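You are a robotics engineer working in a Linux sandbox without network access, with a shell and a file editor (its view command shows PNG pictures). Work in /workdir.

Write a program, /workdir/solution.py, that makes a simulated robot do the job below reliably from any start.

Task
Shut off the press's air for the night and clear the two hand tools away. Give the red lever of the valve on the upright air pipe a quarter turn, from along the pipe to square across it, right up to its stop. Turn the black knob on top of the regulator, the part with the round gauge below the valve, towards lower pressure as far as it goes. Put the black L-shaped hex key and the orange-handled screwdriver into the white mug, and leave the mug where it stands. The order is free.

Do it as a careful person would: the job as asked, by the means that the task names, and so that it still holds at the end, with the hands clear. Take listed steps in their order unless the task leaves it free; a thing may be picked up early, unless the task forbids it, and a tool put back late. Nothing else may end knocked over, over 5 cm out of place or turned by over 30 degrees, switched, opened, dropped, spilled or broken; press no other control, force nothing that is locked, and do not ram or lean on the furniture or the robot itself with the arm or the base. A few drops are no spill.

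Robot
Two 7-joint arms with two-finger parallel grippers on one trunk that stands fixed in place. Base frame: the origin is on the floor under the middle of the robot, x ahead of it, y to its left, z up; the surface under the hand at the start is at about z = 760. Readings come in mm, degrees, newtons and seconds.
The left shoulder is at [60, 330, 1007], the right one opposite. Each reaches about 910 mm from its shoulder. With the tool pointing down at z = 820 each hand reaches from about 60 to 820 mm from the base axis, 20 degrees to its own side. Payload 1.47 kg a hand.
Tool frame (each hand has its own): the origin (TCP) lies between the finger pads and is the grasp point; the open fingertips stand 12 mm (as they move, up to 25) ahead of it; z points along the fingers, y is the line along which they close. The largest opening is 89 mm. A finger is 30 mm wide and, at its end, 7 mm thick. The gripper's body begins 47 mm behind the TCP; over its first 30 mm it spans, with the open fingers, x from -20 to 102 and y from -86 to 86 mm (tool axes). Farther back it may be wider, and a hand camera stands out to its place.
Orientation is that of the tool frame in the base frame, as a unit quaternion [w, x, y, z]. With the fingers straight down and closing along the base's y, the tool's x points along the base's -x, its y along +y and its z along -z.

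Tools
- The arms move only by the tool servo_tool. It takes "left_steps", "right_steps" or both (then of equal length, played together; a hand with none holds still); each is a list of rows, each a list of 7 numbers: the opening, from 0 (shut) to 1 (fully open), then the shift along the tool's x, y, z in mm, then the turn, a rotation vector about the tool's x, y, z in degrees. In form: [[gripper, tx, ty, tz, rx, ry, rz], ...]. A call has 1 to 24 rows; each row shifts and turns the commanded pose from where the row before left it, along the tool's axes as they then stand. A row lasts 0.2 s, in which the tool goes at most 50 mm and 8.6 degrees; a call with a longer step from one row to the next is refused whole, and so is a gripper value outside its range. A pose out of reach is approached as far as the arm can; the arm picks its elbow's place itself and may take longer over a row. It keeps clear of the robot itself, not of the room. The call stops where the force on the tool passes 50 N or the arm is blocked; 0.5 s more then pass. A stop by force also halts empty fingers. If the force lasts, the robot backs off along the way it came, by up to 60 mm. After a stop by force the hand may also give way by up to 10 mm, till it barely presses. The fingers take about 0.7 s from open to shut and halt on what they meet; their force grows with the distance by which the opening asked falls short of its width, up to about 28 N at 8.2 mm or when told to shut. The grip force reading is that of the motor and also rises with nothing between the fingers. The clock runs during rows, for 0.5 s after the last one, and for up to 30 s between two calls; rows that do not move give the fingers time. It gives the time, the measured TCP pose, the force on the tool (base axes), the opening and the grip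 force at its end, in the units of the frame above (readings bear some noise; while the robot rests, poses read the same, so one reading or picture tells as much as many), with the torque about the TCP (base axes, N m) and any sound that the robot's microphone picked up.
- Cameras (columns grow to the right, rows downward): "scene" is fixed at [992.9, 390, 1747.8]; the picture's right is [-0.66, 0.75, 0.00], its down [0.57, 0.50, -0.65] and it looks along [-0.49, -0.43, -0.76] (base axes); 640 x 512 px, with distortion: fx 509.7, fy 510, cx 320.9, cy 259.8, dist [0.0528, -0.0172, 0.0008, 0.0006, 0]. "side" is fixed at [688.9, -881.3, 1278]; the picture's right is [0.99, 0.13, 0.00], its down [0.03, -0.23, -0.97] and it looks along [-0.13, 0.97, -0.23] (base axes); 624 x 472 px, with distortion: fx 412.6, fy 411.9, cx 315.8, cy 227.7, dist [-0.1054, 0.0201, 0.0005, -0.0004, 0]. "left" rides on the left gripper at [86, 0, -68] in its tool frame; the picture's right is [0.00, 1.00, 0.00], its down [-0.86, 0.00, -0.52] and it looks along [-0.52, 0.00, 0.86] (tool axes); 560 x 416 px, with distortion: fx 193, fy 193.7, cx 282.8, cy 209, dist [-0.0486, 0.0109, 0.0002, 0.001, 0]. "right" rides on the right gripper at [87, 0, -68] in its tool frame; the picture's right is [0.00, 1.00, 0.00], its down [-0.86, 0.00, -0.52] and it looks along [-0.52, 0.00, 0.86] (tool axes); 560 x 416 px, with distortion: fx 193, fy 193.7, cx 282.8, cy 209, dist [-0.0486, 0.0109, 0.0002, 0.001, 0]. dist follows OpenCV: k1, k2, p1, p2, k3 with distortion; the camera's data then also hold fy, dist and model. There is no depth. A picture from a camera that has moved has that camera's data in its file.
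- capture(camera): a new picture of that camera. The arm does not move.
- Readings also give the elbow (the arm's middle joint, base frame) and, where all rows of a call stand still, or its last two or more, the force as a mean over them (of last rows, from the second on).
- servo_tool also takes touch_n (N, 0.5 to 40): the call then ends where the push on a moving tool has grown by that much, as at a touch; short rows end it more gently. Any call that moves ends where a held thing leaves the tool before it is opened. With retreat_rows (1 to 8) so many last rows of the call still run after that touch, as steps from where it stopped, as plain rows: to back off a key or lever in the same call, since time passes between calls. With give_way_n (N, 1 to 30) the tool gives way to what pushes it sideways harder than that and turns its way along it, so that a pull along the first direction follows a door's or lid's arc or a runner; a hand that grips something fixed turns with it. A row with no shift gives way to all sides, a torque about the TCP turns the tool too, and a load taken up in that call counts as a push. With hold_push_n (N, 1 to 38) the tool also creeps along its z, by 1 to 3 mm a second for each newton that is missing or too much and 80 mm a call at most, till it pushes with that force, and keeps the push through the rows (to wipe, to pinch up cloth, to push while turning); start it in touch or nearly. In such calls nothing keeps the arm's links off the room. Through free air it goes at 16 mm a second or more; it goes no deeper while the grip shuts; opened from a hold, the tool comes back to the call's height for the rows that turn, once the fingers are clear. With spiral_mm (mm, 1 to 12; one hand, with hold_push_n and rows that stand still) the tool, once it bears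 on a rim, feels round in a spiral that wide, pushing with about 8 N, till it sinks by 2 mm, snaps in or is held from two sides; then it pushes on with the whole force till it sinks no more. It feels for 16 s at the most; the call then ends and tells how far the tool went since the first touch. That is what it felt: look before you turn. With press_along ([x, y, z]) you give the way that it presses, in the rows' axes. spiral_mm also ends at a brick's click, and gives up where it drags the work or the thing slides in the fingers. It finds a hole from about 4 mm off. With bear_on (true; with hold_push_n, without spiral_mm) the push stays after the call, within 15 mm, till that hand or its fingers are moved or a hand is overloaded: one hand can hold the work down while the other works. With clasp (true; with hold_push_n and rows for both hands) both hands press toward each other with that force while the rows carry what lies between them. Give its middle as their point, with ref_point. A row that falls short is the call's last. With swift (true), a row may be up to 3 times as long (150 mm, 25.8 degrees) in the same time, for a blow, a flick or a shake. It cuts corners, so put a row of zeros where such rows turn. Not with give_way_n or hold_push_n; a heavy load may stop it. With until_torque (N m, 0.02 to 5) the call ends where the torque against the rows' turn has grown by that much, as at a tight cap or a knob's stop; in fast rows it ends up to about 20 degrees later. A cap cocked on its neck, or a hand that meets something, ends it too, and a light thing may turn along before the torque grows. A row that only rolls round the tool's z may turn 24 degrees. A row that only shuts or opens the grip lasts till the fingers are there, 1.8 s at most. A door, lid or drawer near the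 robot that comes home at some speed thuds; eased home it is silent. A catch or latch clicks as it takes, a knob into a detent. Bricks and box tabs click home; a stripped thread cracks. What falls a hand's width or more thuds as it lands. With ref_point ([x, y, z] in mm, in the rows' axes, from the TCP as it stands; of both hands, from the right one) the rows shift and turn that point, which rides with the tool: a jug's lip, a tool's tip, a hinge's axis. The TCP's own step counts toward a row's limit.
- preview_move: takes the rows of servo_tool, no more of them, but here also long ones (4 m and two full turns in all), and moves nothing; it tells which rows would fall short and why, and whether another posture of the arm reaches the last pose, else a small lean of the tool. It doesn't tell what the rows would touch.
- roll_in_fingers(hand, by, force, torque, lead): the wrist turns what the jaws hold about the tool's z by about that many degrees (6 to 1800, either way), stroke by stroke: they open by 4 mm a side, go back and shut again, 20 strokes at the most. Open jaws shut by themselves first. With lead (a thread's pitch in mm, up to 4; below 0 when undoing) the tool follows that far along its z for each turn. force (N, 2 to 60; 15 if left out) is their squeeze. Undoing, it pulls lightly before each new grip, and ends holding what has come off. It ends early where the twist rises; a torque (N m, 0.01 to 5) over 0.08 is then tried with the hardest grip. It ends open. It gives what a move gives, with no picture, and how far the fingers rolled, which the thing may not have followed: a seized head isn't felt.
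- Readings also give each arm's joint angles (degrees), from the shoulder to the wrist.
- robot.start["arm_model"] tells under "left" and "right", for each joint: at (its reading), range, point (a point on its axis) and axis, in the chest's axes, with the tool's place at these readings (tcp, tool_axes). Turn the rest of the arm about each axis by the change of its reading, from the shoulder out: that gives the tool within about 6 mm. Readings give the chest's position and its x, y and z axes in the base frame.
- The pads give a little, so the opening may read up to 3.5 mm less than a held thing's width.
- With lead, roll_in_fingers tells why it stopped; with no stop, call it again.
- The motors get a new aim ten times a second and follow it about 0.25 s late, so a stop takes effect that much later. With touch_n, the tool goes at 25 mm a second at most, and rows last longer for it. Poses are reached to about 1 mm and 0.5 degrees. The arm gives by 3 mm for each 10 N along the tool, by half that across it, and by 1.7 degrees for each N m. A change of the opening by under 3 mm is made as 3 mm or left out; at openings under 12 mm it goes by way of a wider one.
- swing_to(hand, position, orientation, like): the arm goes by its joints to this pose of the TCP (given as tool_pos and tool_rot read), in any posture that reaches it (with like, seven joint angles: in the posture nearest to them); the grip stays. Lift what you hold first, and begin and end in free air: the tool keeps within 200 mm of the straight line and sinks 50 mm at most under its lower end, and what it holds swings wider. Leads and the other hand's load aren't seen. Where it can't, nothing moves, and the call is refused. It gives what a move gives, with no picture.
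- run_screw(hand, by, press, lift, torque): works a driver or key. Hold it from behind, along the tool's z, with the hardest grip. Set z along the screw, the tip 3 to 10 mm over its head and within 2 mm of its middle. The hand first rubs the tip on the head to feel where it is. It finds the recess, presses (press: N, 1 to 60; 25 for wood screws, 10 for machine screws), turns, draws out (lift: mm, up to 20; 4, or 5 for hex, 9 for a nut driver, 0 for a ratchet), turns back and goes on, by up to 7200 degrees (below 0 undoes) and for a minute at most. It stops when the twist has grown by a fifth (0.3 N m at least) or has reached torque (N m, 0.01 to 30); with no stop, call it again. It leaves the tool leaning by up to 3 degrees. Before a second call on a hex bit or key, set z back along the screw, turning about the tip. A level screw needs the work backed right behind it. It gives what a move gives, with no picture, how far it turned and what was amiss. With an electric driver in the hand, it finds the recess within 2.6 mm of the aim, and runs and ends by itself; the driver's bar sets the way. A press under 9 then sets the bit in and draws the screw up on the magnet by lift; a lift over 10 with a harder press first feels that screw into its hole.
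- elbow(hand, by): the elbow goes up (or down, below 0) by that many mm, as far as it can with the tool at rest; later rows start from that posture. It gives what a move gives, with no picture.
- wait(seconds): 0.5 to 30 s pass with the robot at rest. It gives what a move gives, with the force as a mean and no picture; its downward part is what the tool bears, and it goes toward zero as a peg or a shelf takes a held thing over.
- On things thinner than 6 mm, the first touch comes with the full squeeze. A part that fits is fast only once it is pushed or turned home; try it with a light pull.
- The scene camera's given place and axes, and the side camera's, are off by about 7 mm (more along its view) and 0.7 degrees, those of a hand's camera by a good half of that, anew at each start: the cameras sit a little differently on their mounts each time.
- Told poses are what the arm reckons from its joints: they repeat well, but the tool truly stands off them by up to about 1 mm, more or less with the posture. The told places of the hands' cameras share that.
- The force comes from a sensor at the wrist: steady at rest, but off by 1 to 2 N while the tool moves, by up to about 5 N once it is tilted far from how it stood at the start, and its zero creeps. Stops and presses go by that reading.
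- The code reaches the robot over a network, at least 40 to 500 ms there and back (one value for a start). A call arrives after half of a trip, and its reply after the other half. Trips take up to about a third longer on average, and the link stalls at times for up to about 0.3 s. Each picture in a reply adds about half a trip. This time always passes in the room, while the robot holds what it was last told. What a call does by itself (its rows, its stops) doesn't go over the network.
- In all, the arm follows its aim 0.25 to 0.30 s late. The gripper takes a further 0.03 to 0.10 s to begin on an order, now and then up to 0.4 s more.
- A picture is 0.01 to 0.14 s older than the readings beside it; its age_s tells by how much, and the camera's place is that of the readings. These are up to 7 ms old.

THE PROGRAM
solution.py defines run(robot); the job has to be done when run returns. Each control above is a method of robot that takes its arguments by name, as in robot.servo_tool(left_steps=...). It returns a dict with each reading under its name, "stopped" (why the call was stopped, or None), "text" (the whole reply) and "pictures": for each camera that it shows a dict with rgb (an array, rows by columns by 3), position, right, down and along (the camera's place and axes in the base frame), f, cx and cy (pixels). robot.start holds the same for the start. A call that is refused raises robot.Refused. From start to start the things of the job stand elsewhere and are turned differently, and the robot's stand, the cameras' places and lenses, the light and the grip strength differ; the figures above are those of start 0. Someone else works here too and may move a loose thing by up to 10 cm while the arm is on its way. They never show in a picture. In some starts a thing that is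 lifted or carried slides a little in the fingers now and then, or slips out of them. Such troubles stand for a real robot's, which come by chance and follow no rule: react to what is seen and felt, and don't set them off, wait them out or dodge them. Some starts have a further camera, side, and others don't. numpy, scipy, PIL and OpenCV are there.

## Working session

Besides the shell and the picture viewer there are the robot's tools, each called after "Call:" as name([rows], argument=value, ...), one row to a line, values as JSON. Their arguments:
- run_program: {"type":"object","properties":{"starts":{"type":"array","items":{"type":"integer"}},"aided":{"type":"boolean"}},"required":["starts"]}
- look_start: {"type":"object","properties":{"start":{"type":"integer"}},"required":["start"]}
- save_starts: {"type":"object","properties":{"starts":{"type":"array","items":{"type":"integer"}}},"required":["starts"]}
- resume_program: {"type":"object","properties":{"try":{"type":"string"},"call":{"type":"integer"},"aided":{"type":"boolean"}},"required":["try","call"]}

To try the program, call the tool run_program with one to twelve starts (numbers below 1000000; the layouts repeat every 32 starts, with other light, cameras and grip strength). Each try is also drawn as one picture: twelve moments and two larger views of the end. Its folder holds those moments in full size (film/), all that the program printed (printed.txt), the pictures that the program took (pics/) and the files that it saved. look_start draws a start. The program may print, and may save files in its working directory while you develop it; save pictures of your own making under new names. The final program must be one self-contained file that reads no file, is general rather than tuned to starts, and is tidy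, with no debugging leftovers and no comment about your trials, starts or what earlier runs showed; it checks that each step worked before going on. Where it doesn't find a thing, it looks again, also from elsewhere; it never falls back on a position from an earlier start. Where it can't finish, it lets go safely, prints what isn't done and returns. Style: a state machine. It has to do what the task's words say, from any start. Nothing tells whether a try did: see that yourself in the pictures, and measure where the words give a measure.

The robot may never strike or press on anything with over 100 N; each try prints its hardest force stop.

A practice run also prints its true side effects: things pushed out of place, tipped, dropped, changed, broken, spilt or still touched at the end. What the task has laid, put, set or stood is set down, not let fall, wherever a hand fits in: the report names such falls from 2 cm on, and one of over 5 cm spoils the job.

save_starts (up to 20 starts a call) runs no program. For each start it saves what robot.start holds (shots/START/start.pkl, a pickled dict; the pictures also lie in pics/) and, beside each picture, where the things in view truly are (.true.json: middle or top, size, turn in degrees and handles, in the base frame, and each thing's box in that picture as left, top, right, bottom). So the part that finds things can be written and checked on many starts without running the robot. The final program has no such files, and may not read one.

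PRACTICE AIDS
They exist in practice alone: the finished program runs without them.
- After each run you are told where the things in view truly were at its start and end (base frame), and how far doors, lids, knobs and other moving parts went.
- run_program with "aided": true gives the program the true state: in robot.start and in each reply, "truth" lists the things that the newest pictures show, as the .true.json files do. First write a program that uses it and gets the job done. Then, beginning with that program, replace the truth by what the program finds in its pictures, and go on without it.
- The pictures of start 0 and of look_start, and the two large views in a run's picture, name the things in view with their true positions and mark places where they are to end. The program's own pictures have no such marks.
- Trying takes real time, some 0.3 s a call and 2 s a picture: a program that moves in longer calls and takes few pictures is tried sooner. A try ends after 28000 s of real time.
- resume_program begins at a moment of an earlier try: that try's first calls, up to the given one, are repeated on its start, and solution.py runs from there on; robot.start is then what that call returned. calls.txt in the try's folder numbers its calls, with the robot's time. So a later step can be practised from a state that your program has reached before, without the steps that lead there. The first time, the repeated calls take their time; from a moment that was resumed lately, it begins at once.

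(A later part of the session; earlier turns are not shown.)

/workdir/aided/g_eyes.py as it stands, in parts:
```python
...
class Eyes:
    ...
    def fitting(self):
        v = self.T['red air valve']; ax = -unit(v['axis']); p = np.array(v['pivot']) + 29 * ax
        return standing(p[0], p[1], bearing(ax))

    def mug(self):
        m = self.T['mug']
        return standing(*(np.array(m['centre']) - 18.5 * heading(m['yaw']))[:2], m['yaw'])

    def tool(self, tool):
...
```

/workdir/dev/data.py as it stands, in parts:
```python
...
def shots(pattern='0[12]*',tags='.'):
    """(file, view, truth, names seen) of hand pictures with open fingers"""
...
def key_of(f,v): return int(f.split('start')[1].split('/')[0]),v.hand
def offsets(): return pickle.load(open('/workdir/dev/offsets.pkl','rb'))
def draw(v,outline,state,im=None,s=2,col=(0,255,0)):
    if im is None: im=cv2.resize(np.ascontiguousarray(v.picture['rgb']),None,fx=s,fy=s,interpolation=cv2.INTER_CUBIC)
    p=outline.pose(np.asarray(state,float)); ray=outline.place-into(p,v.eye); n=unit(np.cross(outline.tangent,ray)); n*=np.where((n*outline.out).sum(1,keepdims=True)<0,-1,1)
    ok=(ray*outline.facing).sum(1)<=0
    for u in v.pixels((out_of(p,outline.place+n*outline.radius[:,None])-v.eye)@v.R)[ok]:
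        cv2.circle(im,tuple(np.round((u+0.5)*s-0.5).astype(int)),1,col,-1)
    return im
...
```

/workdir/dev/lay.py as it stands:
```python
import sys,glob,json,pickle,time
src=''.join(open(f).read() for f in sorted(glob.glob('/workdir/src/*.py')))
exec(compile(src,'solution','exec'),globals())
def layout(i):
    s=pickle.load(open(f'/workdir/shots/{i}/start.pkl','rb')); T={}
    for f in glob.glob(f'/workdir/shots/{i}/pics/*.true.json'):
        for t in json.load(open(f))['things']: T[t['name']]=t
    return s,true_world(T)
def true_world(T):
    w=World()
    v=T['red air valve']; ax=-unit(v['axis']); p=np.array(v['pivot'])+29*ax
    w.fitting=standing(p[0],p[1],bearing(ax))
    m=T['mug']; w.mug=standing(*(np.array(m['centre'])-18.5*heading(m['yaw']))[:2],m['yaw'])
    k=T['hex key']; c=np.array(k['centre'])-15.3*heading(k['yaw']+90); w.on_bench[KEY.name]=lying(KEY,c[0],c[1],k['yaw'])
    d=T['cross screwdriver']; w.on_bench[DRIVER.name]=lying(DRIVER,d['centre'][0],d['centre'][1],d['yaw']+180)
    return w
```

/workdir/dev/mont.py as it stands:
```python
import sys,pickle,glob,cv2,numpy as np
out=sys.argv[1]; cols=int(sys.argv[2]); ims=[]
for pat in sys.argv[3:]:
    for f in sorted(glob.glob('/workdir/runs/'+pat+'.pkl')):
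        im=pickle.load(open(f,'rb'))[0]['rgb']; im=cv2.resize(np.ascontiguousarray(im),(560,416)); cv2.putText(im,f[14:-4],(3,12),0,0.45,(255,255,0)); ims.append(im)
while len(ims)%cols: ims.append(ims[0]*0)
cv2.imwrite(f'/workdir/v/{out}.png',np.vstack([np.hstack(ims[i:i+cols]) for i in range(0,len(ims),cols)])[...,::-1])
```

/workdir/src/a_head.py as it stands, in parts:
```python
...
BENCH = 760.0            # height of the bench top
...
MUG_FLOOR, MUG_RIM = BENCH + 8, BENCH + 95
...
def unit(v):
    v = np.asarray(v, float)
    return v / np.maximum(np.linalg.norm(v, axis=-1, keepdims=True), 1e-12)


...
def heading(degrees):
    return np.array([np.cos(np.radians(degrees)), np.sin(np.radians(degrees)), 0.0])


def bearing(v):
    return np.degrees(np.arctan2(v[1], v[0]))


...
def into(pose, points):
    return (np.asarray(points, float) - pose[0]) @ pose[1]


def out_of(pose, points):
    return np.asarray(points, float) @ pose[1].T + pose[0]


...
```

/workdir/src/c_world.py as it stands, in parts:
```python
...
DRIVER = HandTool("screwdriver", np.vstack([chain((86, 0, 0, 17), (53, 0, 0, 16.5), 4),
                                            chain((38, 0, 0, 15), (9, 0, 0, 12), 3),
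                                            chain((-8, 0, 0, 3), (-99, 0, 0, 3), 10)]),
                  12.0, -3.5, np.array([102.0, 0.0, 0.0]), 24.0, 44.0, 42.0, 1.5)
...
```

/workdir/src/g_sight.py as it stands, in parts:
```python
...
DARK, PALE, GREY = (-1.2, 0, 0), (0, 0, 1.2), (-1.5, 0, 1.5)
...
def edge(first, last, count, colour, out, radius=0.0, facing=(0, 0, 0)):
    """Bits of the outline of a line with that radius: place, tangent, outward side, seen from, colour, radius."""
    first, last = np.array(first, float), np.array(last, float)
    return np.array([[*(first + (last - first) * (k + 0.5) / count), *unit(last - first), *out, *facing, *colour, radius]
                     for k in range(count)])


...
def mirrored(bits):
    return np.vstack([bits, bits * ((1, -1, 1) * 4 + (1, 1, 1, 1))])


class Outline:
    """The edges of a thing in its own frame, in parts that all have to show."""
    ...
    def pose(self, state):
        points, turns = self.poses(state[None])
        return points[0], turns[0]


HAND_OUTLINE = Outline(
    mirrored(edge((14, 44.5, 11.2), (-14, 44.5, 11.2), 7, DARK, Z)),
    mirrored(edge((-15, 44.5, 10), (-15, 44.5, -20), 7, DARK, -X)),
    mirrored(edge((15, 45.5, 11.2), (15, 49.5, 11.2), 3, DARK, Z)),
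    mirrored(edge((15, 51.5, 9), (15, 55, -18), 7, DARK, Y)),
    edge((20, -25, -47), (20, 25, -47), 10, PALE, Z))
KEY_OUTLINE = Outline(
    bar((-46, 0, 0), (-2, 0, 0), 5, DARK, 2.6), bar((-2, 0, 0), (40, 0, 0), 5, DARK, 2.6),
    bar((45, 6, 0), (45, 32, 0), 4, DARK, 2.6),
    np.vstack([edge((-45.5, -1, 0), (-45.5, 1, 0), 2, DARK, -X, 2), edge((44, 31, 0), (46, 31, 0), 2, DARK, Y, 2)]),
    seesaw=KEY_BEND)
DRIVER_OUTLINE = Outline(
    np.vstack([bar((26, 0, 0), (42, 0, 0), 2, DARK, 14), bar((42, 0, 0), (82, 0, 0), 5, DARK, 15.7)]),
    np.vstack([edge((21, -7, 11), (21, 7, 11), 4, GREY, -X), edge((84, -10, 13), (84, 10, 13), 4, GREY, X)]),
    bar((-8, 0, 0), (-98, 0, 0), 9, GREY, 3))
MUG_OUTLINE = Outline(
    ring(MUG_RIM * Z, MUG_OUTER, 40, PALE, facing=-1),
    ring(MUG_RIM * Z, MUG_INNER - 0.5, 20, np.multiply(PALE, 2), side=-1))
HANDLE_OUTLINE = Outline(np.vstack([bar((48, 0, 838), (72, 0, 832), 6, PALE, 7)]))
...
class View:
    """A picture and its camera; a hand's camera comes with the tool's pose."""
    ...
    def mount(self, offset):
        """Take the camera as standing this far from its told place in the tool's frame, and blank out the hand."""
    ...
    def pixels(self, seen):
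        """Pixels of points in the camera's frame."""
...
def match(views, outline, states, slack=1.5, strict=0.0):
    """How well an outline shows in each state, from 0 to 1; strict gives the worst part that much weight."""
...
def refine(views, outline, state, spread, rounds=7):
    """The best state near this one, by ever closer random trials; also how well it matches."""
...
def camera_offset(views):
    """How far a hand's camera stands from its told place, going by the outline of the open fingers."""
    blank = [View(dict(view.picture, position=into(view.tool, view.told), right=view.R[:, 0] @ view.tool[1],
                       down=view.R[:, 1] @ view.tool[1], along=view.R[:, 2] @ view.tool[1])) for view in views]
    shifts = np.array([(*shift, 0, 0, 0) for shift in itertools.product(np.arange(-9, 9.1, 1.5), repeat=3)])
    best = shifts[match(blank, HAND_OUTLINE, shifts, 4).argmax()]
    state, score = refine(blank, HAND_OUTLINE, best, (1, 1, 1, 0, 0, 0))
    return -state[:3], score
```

View /workdir/v/h.png

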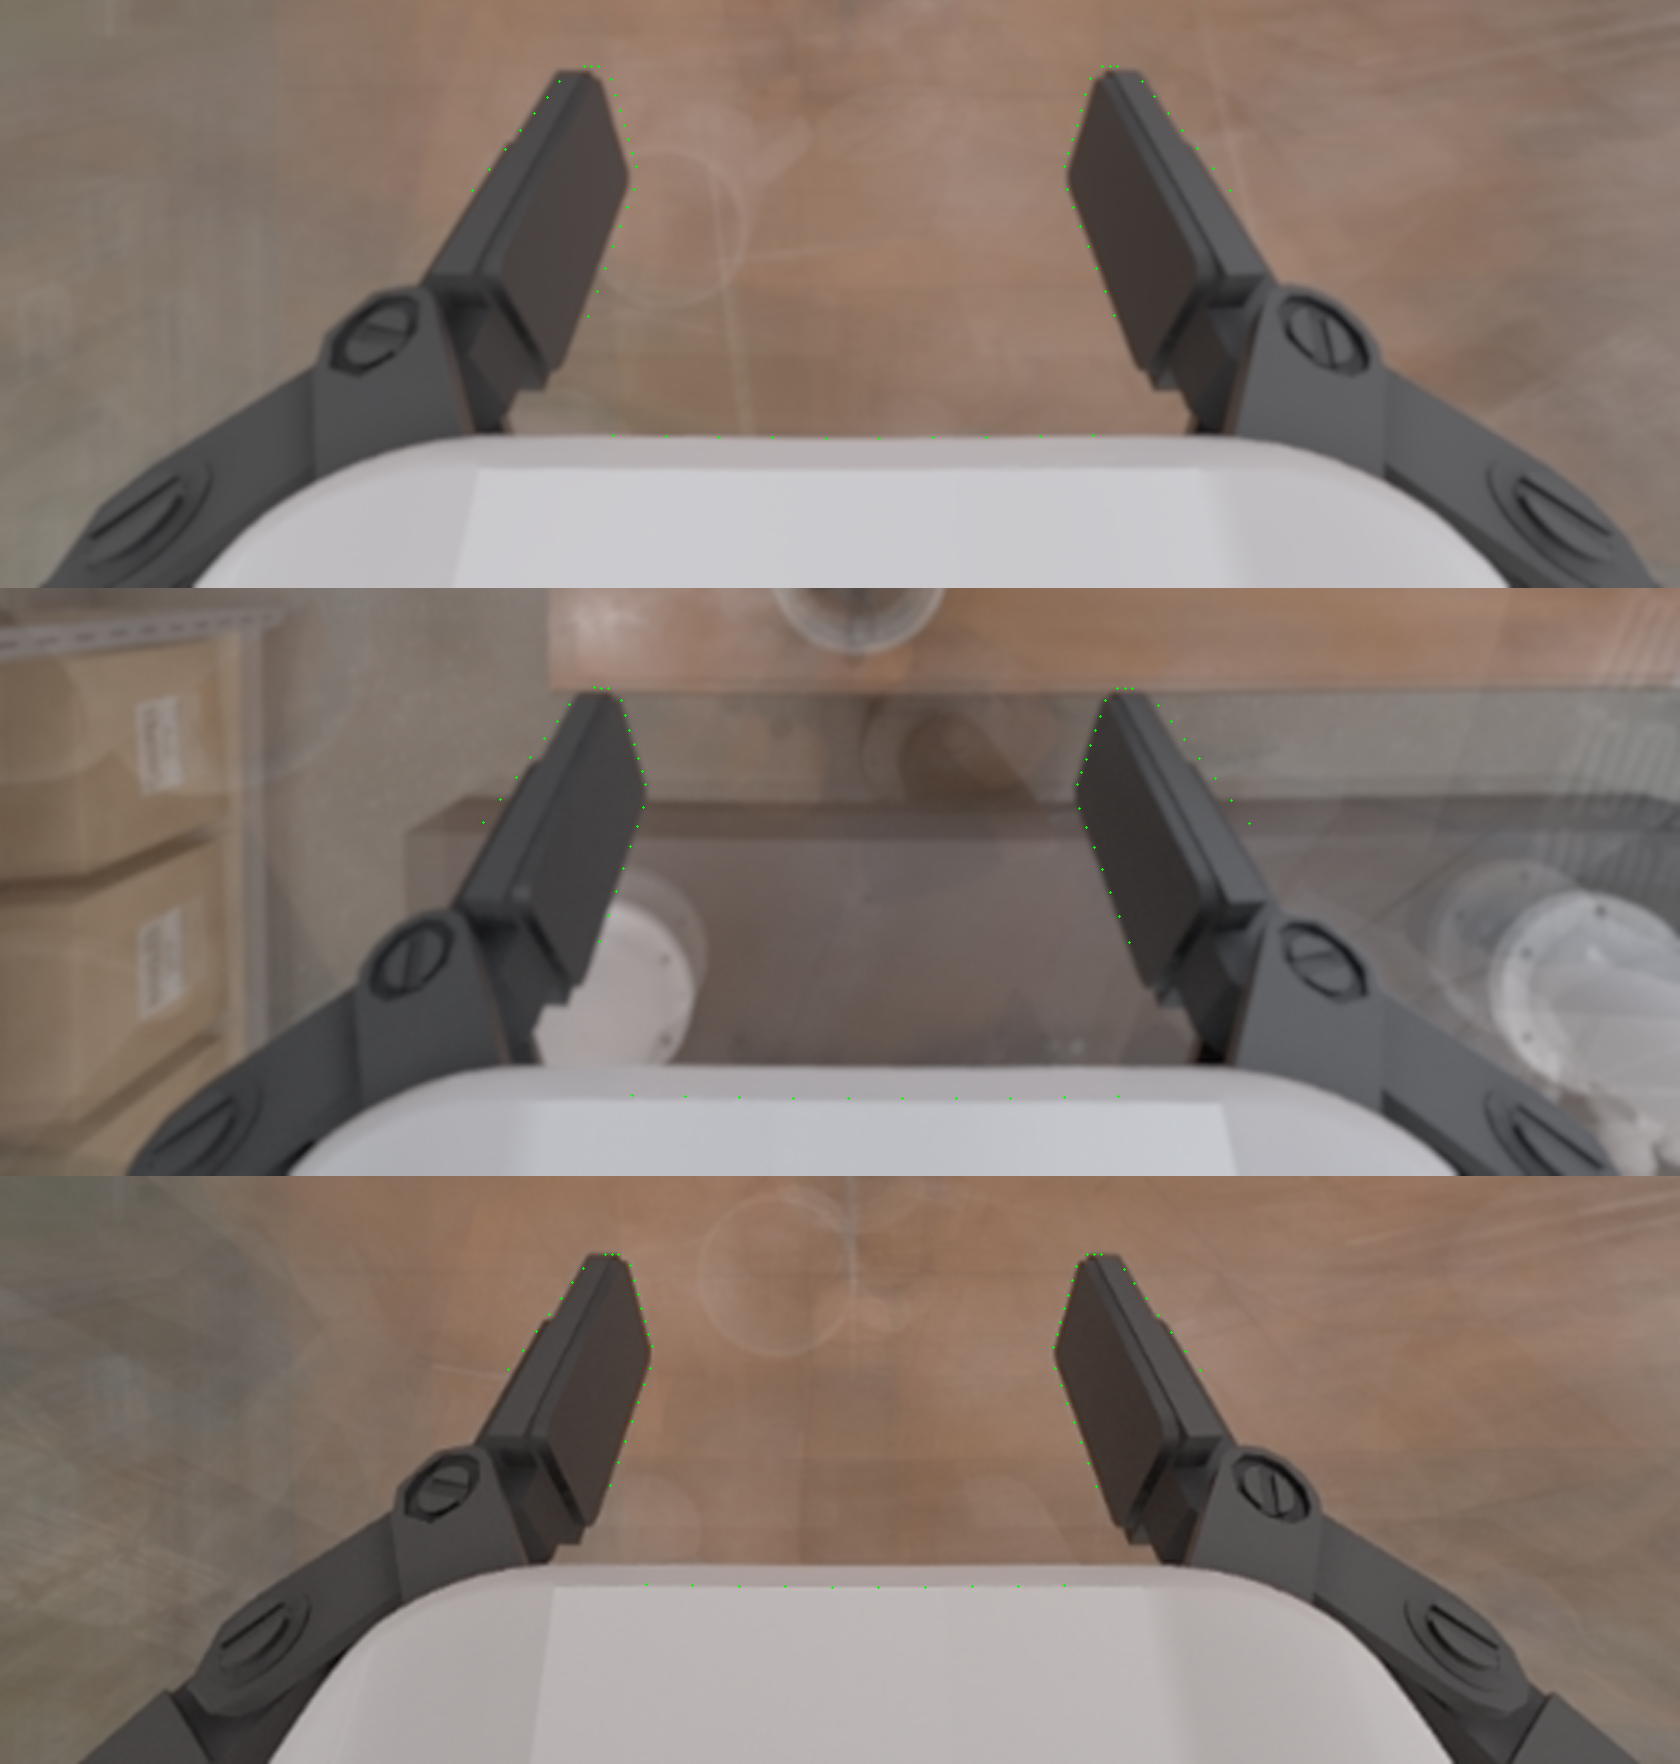

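```bash
cd /workdir/dev && export OMP_NUM_THREADS=1 && cat > hfit.py <<'E'
from data import *
import collections
G=collections.defaultdict(list)
for f,v,T,seen in shots(): G[key_of(f,v)].append(v)
O=offsets()
V={}
for k,vs in G.items():
    if len(vs)<7: continue
    v=vs[0]; m=np.mean([u.picture['rgb'] for u in vs],0)
    V[k]=View(dict(v.picture,rgb=m,position=into(v.tool,v.told),right=v.R[:,0]@v.tool[1],down=v.R[:,1]@v.tool[1],along=v.R[:,2]@v.tool[1]))
def make(p):
    tip,tip2,y1,y2,xp,zp,xl,a,b,xb=p
    return Outline(
    mirrored(edge((11, 44.4, tip), (-11, 44.4, tip), 7, DARK, Z)),
    mirrored(edge((xb, 44.4, 6), (xb, 44.4, -24), 7, DARK, -X)),
    mirrored(edge((15, 47, tip2), (15, 50, tip2), 3, DARK, Z)),
    mirrored(edge((15, y1, -6), (15, y2, -24), 7, DARK, Y)),
    mirrored(edge((xl, a, -40), (xl, b, -47), 7, DARK, Y)),
    edge((xp, -25, zp), (xp, 25, zp), 10, PALE, Z))
def bits(v,o,st):
    p=o.pose(st); ray=o.place-into(p,v.eye); n=unit(np.cross(o.tangent,ray)); n*=np.where((n*o.out).sum(1,keepdims=True)<0,-1,1)
    px=lambda q:v.pixels((out_of(p,q)-v.eye)@v.R)
    u=px(o.place); t=unit(px(o.place+0.1*o.tangent)-u); m=px(o.place+0.1*n)-u; m=unit(m-t*(m*t).sum(1,keepdims=True))
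    return u,m
def measure(v,o,st,rng):
    u,m=bits(v,o,st); s=np.arange(-rng-1,rng+1.01,0.25)
    im=cv2.GaussianBlur(np.asarray(v.picture['rgb'],np.float32),(0,0),0.7)
    c=cv2.remap(im,(u[:,None]+s[None,:,None]*m[:,None]).astype(np.float32),None,cv2.INTER_CUBIC)
    c=(c*o.colour[:,None]).sum(-1); g=c[:,:-8]-c[:,8:]
    return u+m*s[4:-4][g.argmax(1)][:,None],m,g.max(1)
# first guess of link edge from picture of (2,left)
p=np.array([10.6,10.3,53,55.5,18,-45.5,12,66,73,-15.])
v=V[(2,'left')]; st0=np.r_[-O[(2,'left')],0,0,0]
def back(u,x):
    d=cv2.undistortPoints(np.array([[u]],float),np.array([[v.picture['f'],0,v.picture['cx']],[0,v.picture['fy'],v.picture['cy']],[0,0,1]]),np.array(v.picture['dist']))[0,0]
    d=v.R@np.r_[d,1]; e=v.eye-st0[:3]; return e+d*(x-e[0])/d[0]
A,B=back((1390/3,(660+368)/3),12),back((1520/3,(660+450)/3),12); print(A,B,back((280,(660+437)/3),18))
p[7]=np.interp(40,[-A[2],-B[2]],[A[1],B[1]]); p[8]=p[7]+(B[1]-A[1])/(A[2]-B[2])*7; p[5]=back((280,(660+437)/3),18)[2]; print(p)
keys=list(V); S=np.zeros((len(keys),6))
for it in range(3):
    o=make(p)
    for i,k in enumerate(keys):
        sh=np.array([(*s,0,0,0) for s in itertools.product(np.arange(-12,12.1,1.5),repeat=3)])
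        if it==0: S[i]=refine([V[k]],o,sh[match([V[k]],o,sh,4).argmax()],(1,1,1,0,0,0))[0]
    M=[measure(V[k],o,S[i],5 if it==0 else 2.5) for i,k in enumerate(keys)]
    def res(x):
        o=make(x[:10]); S=x[10:].reshape(-1,6); r=[]
        for i,k in enumerate(keys):
            # rotation about the camera
            R=Rotation.from_euler('ZYX',S[i,3:],degrees=True).as_matrix(); st=np.r_[S[i,:3]+V[k].eye-R@V[k].eye,S[i,3:]]
            u,_=bits(V[k],o,st); r.append(((u-M[i][0])*M[i][1]).sum(1)/0.4)
        return np.r_[np.concatenate(r),(S/(4,4,4,.4,.4,.4)).ravel(),(x[6]-12)/3,(x[9]+15)/.3]
    S0=S.copy()
    if it: S0=S1
    r=optimize.least_squares(res,np.r_[p,S0.ravel()],loss='soft_l1',diff_step=1e-3,x_scale=1,max_nfev=8,jac=lambda x:np.array([(res(x+d)-r0)/0.05 for r0 in [res(x)] for d in np.eye(len(x))*0.05]).T)
    p=r.x[:10]; S1=r.x[10:].reshape(-1,6)
    for i,k in enumerate(keys):
        R=Rotation.from_euler('ZYX',S1[i,3:],degrees=True).as_matrix(); S[i]=np.r_[S1[i,:3]+V[k].eye-R@V[k].eye,S1[i,3:]]
    print(p,np.median(np.abs(r.fun))*0.4,S1.mean(0),S1.std(0),flush=True)
for k,s in zip(keys,S1): print(k,s)
E
time python3 hfit.py
```

```text
[ 12.    62.26 -38.69] [ 12.    69.62 -46.41] [ 18.    -1.11 -46.33]
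[ 10.6   10.3   53.    55.5   18.   -46.33  12.    63.5   70.18 -15.  ]
[  9.12   9.92  53.36  53.5   19.43 -46.5   12.36  63.76  70.75 -13.65] 0.27667282385742187 [-0.2   0.58  1.48  0.01 -0.07 -0.01] [3.26 2.25 5.   0.14 0.08 0.25]
[  9.13   9.91  53.34  53.58  20.21 -46.82  12.21  63.84  70.84 -13.66] 0.22318087562905362 [-0.19  0.58  1.47  0.01 -0.07 -0.  ] [3.21 2.24 4.95 0.13 0.11 0.24]
[  9.16  10.12  53.5   53.68  27.16 -49.1   11.91  64.44  71.43 -13.51] 0.13713037556877725 [-0.32  0.6   1.42  0.02 -0.08  0.  ] [3.11 2.03 4.44 0.19 0.26 0.26]
(1, 'right') [ 2.84 -1.72 -1.87  0.03  0.16  0.27]
(11, 'left') [ 1.99 -3.76  0.93  0.02 -0.07  0.44]
(11, 'right') [ 1.2  -1.27 -2.55  0.37 -0.3  -0.06]
(17, 'left') [-2.51  2.17  3.24 -0.07 -0.12  0.12]
(2, 'left') [ 1.88 -0.38 -0.03  0.03  0.17  0.01]
(2, 'right') [-5.31  2.28  0.06 -0.12 -0.62 -0.18]
(23, 'right') [ 5.62  2.28 -1.09 -0.07 -0.03 -0.22]
(25, 'right') [ 0.32  2.19  2.76 -0.27  0.18  0.13]
(25, 'left') [-3.55  1.26  3.59  0.3   0.11 -0.12]
(10, 'right') [-0.22  5.5  -3.77 -0.06 -0.03  0.09]
(10, 'left') [ 6.36 -2.06 -6.04 -0.05  0.28 -0.08]
(18, 'right') [-1.58  4.08  3.17 -0.14 -0.01 -0.05]
(18, 'left') [-2.35  2.95  1.21  0.36 -0.41 -0.7 ]
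(26, 'left') [-5.49  0.8   6.98  0.08 -0.01  0.15]
(27, 'right') [ 2.49  0.51 -3.95 -0.08 -0.24  0.34]
(27, 'left') [ 2.06 -0.54  4.99  0.21  0.38  0.03]
(28, 'left') [-5.66  0.17  7.02  0.01 -0.11  0.05]
(28, 'right') [ 0.62  1.37  4.03 -0.08  0.14 -0.2 ]
(30, 'left') [-5.12  1.14  9.92 -0.07  0.06 -0.25]
(6, 'right') [-1.68  0.3   3.5   0.01  0.12  0.16]
(0, 'right') [-2.22  1.12  2.02 -0.48  0.    0.33]
(12, 'left') [-0.34 -1.63  0.26 -0.07 -0.65 -0.1 ]
(16, 'left') [ 3.91 -0.97 -2.19  0.16 -0.32 -0.17]
(20, 'left') [ 1.2  -0.7  -0.07  0.18 -0.29  0.06]
(21, 'right') [-0.87  3.59 -4.66  0.01 -0.46 -0.59]
(21, 'left') [ 0.3  -1.22 -5.7  -0.12 -0.16  0.46]
(3, 'right') [-1.84  0.23  6.3   0.32 -0.21  0.11]
(24, 'left') [-1.01 -0.77 11.6   0.19  0.17 -0.  ]
real	0m20.760s
user	0m18.103s
sys	0m2.592s
```

```bash
cd /workdir/dev && export OMP_NUM_THREADS=1 && sed -i 's/for it in range(3):/for it in range(6):/; s/^for k,s in zip(keys,S1).*$//' hfit.py && python3 hfit.py; python3 - <<'E'
import pickle,glob
x=pickle.load(open('/workdir/runs/020_start2/14_pickhex.pkl','rb'))
for k,v in x[2].items(): print(k,v)
print({k:v for k,v in x[0].items() if k!='rgb'})
E
```

```text
[ 12.    62.26 -38.69] [ 12.    69.62 -46.41] [ 18.    -1.11 -46.33]
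[ 10.6   10.3   53.    55.5   18.   -46.33  12.    63.5   70.18 -15.  ]
[  9.12   9.92  53.36  53.5   19.43 -46.5   12.36  63.76  70.75 -13.65] 0.27667282385742187 [-0.2   0.58  1.48  0.01 -0.07 -0.01] [3.26 2.25 5.   0.14 0.08 0.25]
[  9.13   9.91  53.34  53.58  20.21 -46.82  12.21  63.84  70.84 -13.66] 0.22318087562905362 [-0.19  0.58  1.47  0.01 -0.07 -0.  ] [3.21 2.24 4.95 0.13 0.11 0.24]
[  9.16  10.12  53.5   53.68  27.16 -49.1   11.91  64.44  71.43 -13.51] 0.13713037556877725 [-0.32  0.6   1.42  0.02 -0.08  0.  ] [3.11 2.03 4.44 0.19 0.26 0.26]
[ 10.84  14.67  55.52  55.65  29.83 -47.4   14.51  66.18  73.18 -10.9 ] 0.1382007839881716 [-2.98  0.64 -0.37  0.03 -0.01  0.01] [3.14 2.04 4.42 0.23 0.3  0.25]
[ 10.23  14.3   55.89  55.93  29.89 -47.88  14.65  66.06  72.65 -10.49] 0.17030533520344077 [-3.39  0.61  0.26  0.02 -0.04  0.01] [3.17 2.08 4.45 0.19 0.26 0.26]
[ 10.41  14.24  55.73  55.79  29.91 -47.78  14.5   66.1   72.93 -10.67] 0.16402253751571957 [-3.17  0.6   0.11  0.01 -0.07  0.  ] [3.16 2.12 4.43 0.2  0.28 0.25]
red air valve {'name': 'red air valve', 'centre': [871.0, 200.0, 1179.0], 'handles': [[871.0, 200.0, 1195.0]], 'moves': 'turns', 'axis': [-1.0, 0.0, 0.0], 'pivot': [871.0, 200.0, 1125.0], 'now': 0.0, 'shut_open': [90.0, 0.0]}
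pressure knob {'name': 'pressure knob', 'centre': [900.0, 105.0, 971.0], 'handles': [[900.0, 105.0, 973.0]], 'moves': 'turns', 'axis': [0.0, 0.0, -1.0], 'pivot': [900.0, 105.0, 956.0], 'now': 200.0, 'shut_open': [0.0, 320.0]}
hex key {'name': 'hex key', 'centre': [712.0, 65.0, 770.0], 'size': [95.0, 36.0, 5.0], 'yaw': 107.0, 'tilt': 10, 'foot_top_z': [760.0, 781.0], 'handles': [[730.0, 60.0, 772.0]]}
mug {'name': 'mug', 'centre': [353.0, 142.0, 807.0], 'size': [116.0, 78.0, 95.0], 'yaw': -61.0, 'tilt': 0, 'foot_top_z': [760.0, 855.0], 'handles': [[379.0, 96.0, 815.0]]}
cross screwdriver {'name': 'cross screwdriver', 'centre': [669.0, 43.0, 775.0], 'size': [204.0, 34.0, 31.0], 'yaw': 17.0, 'tilt': 1, 'foot_top_z': [757.0, 793.0], 'handles': [[615.0, 26.0, 776.0]]}
gauge needle {'name': 'gauge needle', 'centre': [859.0, 105.0, 937.0], 'moves': 'turns', 'axis': [1.0, 0.0, 0.0], 'pivot': [859.0, 105.0, 930.0], 'now': 135.0, 'shut_open': [0.0, 270.0]}
white spring guide {'name': 'white spring guide', 'centre': [1119.0, 95.0, 768.0], 'size': [56.0, 8.0, 8.0], 'yaw': -86.0, 'tilt': 0, 'foot_top_z': [764.0, 772.0]}
umbrella shaft {'name': 'umbrella shaft', 'centre': [798.0, -460.0, 770.0], 'size': [560.0, 18.0, 18.0], 'yaw': -89.0, 'tilt': 72, 'foot_top_z': [757.0, 782.0]}
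{'position': array([695.8,  33.7, 962.6]), 'right': array([0.9359, 0.284 , 0.2082]), 'down': array([ 0.2623, -0.9568,  0.1258]), 'along': array([ 0.2349, -0.0631, -0.97  ]), 'f': 193.0, 'cx': 282.8, 'cy': 209.0, 'fy': 193.7, 'dist': array([-0.0486,  0.0109,  0.0002,  0.001 ,  0.    ]), 'model': 'radial', 'age_s': 0.048}
```

```bash
cd /workdir/dev && export OMP_NUM_THREADS=1 && python3 - <<'E'
import re
s=open('/workdir/src/g_sight.py').read()
a=s.index('HAND_OUTLINE = '); b=s.index('KEY_OUTLINE = ')
s=s[:a]+'''HAND_OUTLINE = Outline(
    mirrored(edge((11, 44.4, 9.2), (-11, 44.4, 9.2), 7, DARK, Z)),
    mirrored(edge((-13.5, 44.4, 6), (-13.5, 44.4, -24), 7, DARK, -X)),
    mirrored(edge((15, 47, 10.1), (15, 50, 10.1), 3, DARK, Z)),
    mirrored(edge((15, 53.5, -6), (15, 53.7, -24), 7, DARK, Y)),
    mirrored(edge((11.9, 64.4, -40), (11.9, 71.4, -47), 7, DARK, Y)),
    edge((27.2, -25, -49.1), (27.2, 25, -49.1), 10, PALE, Z))
'''+s[b:]
s=s.replace('np.arange(-9, 9.1, 1.5)','np.arange(-13.5, 14, 1.5)')
open('/workdir/src/g_sight.py','w').write(s)
E
cat >> data.py <<'E'
def true_state(T,what):
    if what=='key':
        k=T['hex key']; off=np.array(k['centre'])-k['handles'][0]; side=heading(k['yaw']+90)
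        fl=off@side<0; c=np.array(k['centre'])-15.3*side*(-1 if fl else 1)
        sl=np.degrees(np.arcsin(np.clip((k['foot_top_z'][1]-k['foot_top_z'][0]-5)/95,0,1)))
        if sl<3: sl=0
        c=c-(45*(1-np.cos(np.radians(sl))))*heading(k['yaw'])*0
        return np.array([c[0],c[1],BENCH+2.5,k['yaw'],sl,180*fl])
    if what=='driver':
        d=T['cross screwdriver']; return np.array([d['centre'][0],d['centre'][1],BENCH+DRIVER.height,d['yaw']+180,DRIVER.droop,0])
    w=true_world(T)
    if what=='mug': return np.array([*w.mug[0],bearing(w.mug[1][:,0]),0,0])
    return np.array([*w.fitting[0],bearing(w.fitting[1][:,0]),0,0])
def crop(v,items,centre,half=50,s=5,gamma=0.7):
    im=cv2.resize((255*(v.picture['rgb']/255.)**gamma).astype(np.uint8),None,fx=s,fy=s,interpolation=cv2.INTER_CUBIC)
    for o,st in items: draw(v,o,st,im,s)
    u=v.pixels((np.array(centre)-v.eye)@v.R)
    return cv2.getRectSubPix(im,(2*half*s,2*half*s),tuple(map(float,np.round(u*s))))
def sheet(name,ims,cols):
    ims=list(ims)
    while len(ims)%cols: ims.append(ims[0]*0)
    cv2.imwrite(f'/workdir/v/{name}.png',np.vstack([np.hstack(ims[i:i+cols]) for i in range(0,len(ims),cols)])[...,::-1])
def mounted(pattern='0[12]*',tags='.'):
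    O=offsets()
    for f,v,T,seen in shots(pattern,tags):
        v.mount(O[key_of(f,v)]); yield f,v,T,seen
E
python3 cal.py | tail -42
cat > t.py <<'E'
from data import *
ims=[]
for f,v,T,seen in list(mounted('020*','pickscr'))[:3]:
    st=true_state(T,'driver'); ims.append(crop(v,[(DRIVER_OUTLINE,st)],st[:3]+(0,0,0),90,3))
for f,v,T,seen in list(mounted('020*','prop0'))[:9:3]:
    st=true_state(T,'key'); ims.append(crop(v,[(KEY_OUTLINE,st),(DRIVER_OUTLINE,true_state(T,'driver'))],st[:3],90,3))
for f,v,T,seen in list(mounted('020*','mughex'))[:3]:
    st=true_state(T,'mug'); ims.append(crop(v,[(MUG_OUTLINE,st),(HANDLE_OUTLINE,st)],st[:3]+MUG_RIM*Z,54,5))
sheet('h',ims,3)
E
python3 t.py
```

```text
(0, 'left') 2 [-0.57  1.01  2.39] 0.52 single dev [2.85 0.19]
(0, 'right') 7 [ 2.18 -2.15 -2.22] 0.47 single dev [0.53 0.28 1.2  1.08 0.34 2.13]
(1, 'left') 4 [-1.38 -0.2  -7.1 ] 0.58 single dev [0.34 0.22 0.57 0.18]
(1, 'right') 8 [-2.85  2.48  1.69] 0.41 single dev [0.77 0.27 0.5  0.89 0.14 0.37]
(2, 'left') 63 [-1.91  0.38 -0.36] 0.45 single dev [0.25 0.17 0.27 1.67 0.4  0.91]
(2, 'right') 12 [ 5.07 -2.69  0.43] 0.43 single dev [2.29 1.01 1.2  0.38 1.39 0.7 ]
(3, 'left') 2 [-2.16 -0.96  4.59] 0.42 single dev [0.08 0.13]
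(3, 'right') 11 [ 1.63  0.23 -6.2 ] 0.56 single dev [0.35 0.46 0.13 1.81 1.58 1.76]
(6, 'left') 2 [ 3.94  1.46 -5.02] 0.22 single dev [0.15 0.11]
(6, 'right') 24 [ 1.93 -0.55 -3.55] 0.4 single dev [0.54 7.3  1.7  1.27 0.7  0.57]
(10, 'left') 35 [-6.46  1.26  5.08] 0.47 single dev [0.76 0.2  0.09 0.27 0.29 1.04]
(10, 'right') 9 [ 0.26 -5.52  3.8 ] 0.3 single dev [0.12 0.18 1.25 1.84 0.18 0.52]
(11, 'left') 31 [-1.7   3.81 -0.85] 0.61 single dev [0.28 0.29 0.25 0.31 0.15 0.53]
(11, 'right') 7 [-1.73  1.34  5.25] 0.41 single dev [1.32 0.14 1.78 1.16 0.2  1.89]
(12, 'left') 8 [0.93 0.98 0.37] 0.63 single dev [0.48 0.26 0.43 0.5  0.2  0.18]
(12, 'right') 3 [ 4.58 -0.14 -4.66] 0.52 single dev [1.65 0.18 0.6 ]
(16, 'left') 7 [-3.4   1.2   2.43] 0.53 single dev [0.21 0.29 0.49 0.26 1.45 0.26]
(16, 'right') 6 [ 2.75 -6.08 -6.6 ] 0.52 single dev [5.05 2.07 0.28 0.23 0.12 0.42]
(17, 'left') 15 [ 3.01 -2.07 -3.11] 0.53 single dev [0.02 0.24 8.58 0.36 0.45 1.36]
(18, 'left') 12 [ 2.48 -2.17 -1.11] 0.34 single dev [0.85 0.38 1.92 1.69 1.39 1.61]
(18, 'right') 51 [ 1.71 -4.32 -3.04] 0.6 single dev [0.34 0.16 0.15 0.18 0.2  1.9 ]
(20, 'left') 11 [-0.31  0.66 -0.01] 0.55 single dev [0.65 0.21 0.43 2.55 0.82 0.94]
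(20, 'right') 2 [-2.92  4.65  2.83] 0.53 single dev [0.05 0.1 ]
(21, 'left') 14 [-0.76  2.85  6.19] 0.38 single dev [1.28 0.66 0.64 0.1  0.68 0.58]
(21, 'right') 22 [ 1.58 -3.88  5.13] 0.35 single dev [0.34 0.81 0.19 0.61 0.62 0.3 ]
(23, 'left') 4 [  4.98   4.54 -12.67] 0.45 single dev [0.18 0.36 1.65 0.27]
(23, 'right') 10 [-5.49 -2.87  0.91] 0.38 single dev [ 0.21  0.68  0.11  0.64 15.56  0.09]
(24, 'left') 7 [  1.23   1.23 -11.57] 0.52 single dev [0.44 0.29 0.48 0.7  1.84 0.68]
(24, 'right') 2 [-0.23  2.93  2.03] 0.42 single dev [0.34 0.16]
(25, 'left') 8 [ 3.64 -0.98 -3.67] 0.41 single dev [0.2  0.25 0.3  0.11 0.95 0.43]
(25, 'right') 70 [-0.66 -2.73 -2.92] 0.53 single dev [0.18 2.11 0.28 0.23 0.35 0.1 ]
(26, 'left') 47 [ 5.62 -0.49 -7.17] 0.55 single dev [0.25 0.2  0.13 1.86 0.27 0.05]
(26, 'right') 5 [ 1.53 -1.73 -5.85] 0.49 single dev [0.49 0.13 0.45 0.6  0.44]
(27, 'left') 8 [-2.5   1.45 -6.15] 0.47 single dev [1.88 0.79 1.94 0.72 3.02 0.45]
(27, 'right') 32 [-2.37 -0.52  4.28] 0.57 single dev [0.17 0.29 0.08 2.46 0.16 0.35]
(28, 'left') 30 [ 5.86  0.04 -6.86] 0.49 single dev [0.15 0.13 0.19 0.45 0.53 2.24]
(28, 'right') 8 [-0.38 -1.54 -4.2 ] 0.31 single dev [2.04 1.8  0.33 0.41 2.23 0.32]
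(30, 'left') 20 [  5.32  -1.86 -10.07] 0.37 single dev [0.89 0.82 0.68 0.43 0.27 0.2 ]
(30, 'right') 4 [ 7.87  4.35 -9.15] 0.55 single dev [0.68 0.2  1.94 0.83]
[ 0.78 -0.17 -1.97] [3.23 2.58 4.95] 47.51206827163696
```

View /workdir/v/h.png

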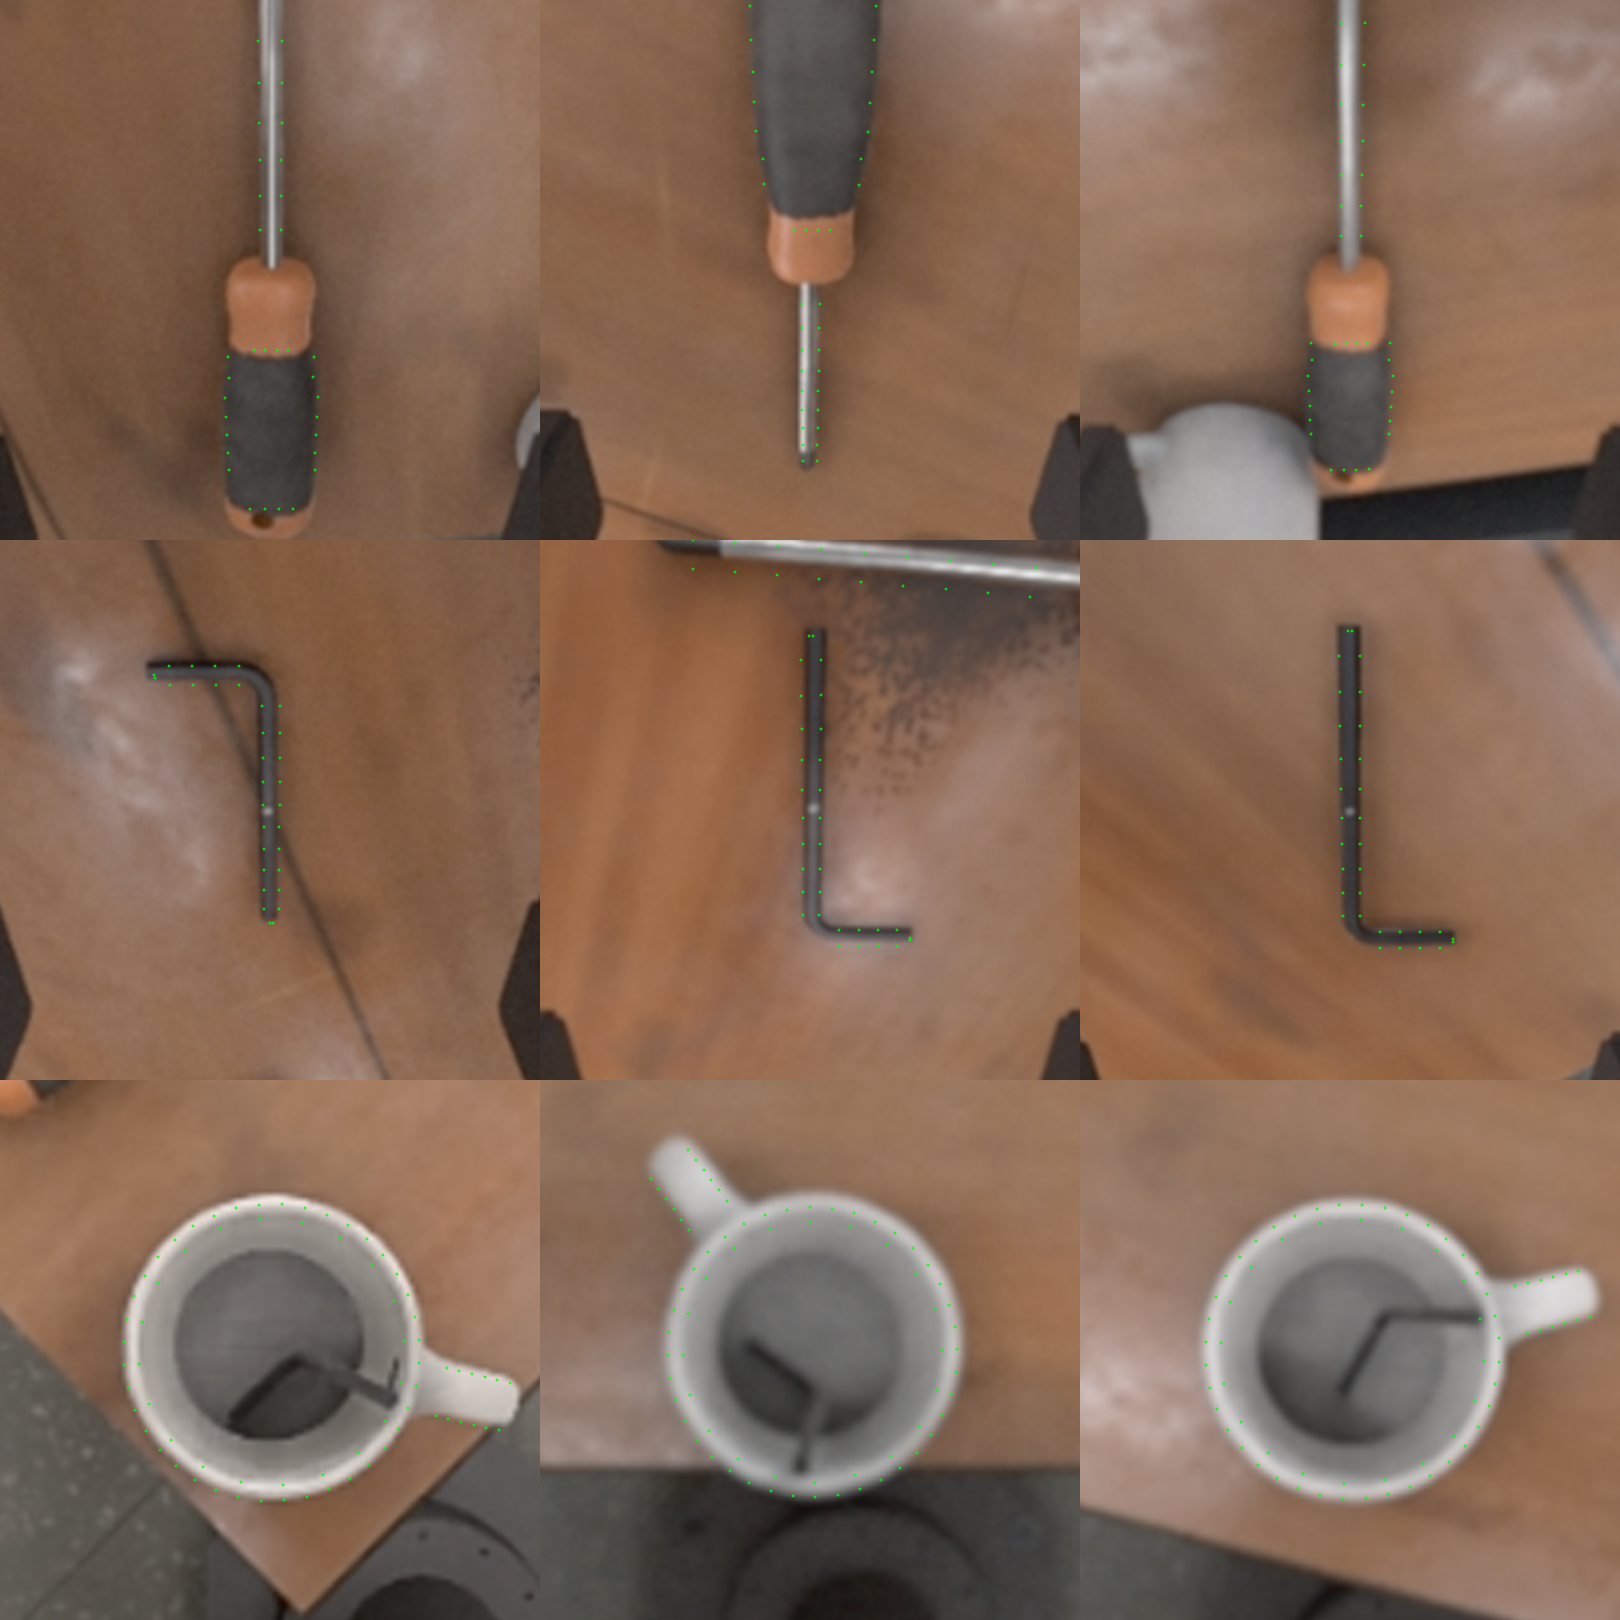

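```bash
cd /workdir/dev && export OMP_NUM_THREADS=1 && python3 mont.py m1 4 '020_start2[1567]/*overhex' '020_start2[1567]/*overscr' '020_start2[1567]/*mugscr' '020_start2[1567]/*liftedscr'
```

```text
(no output)
```

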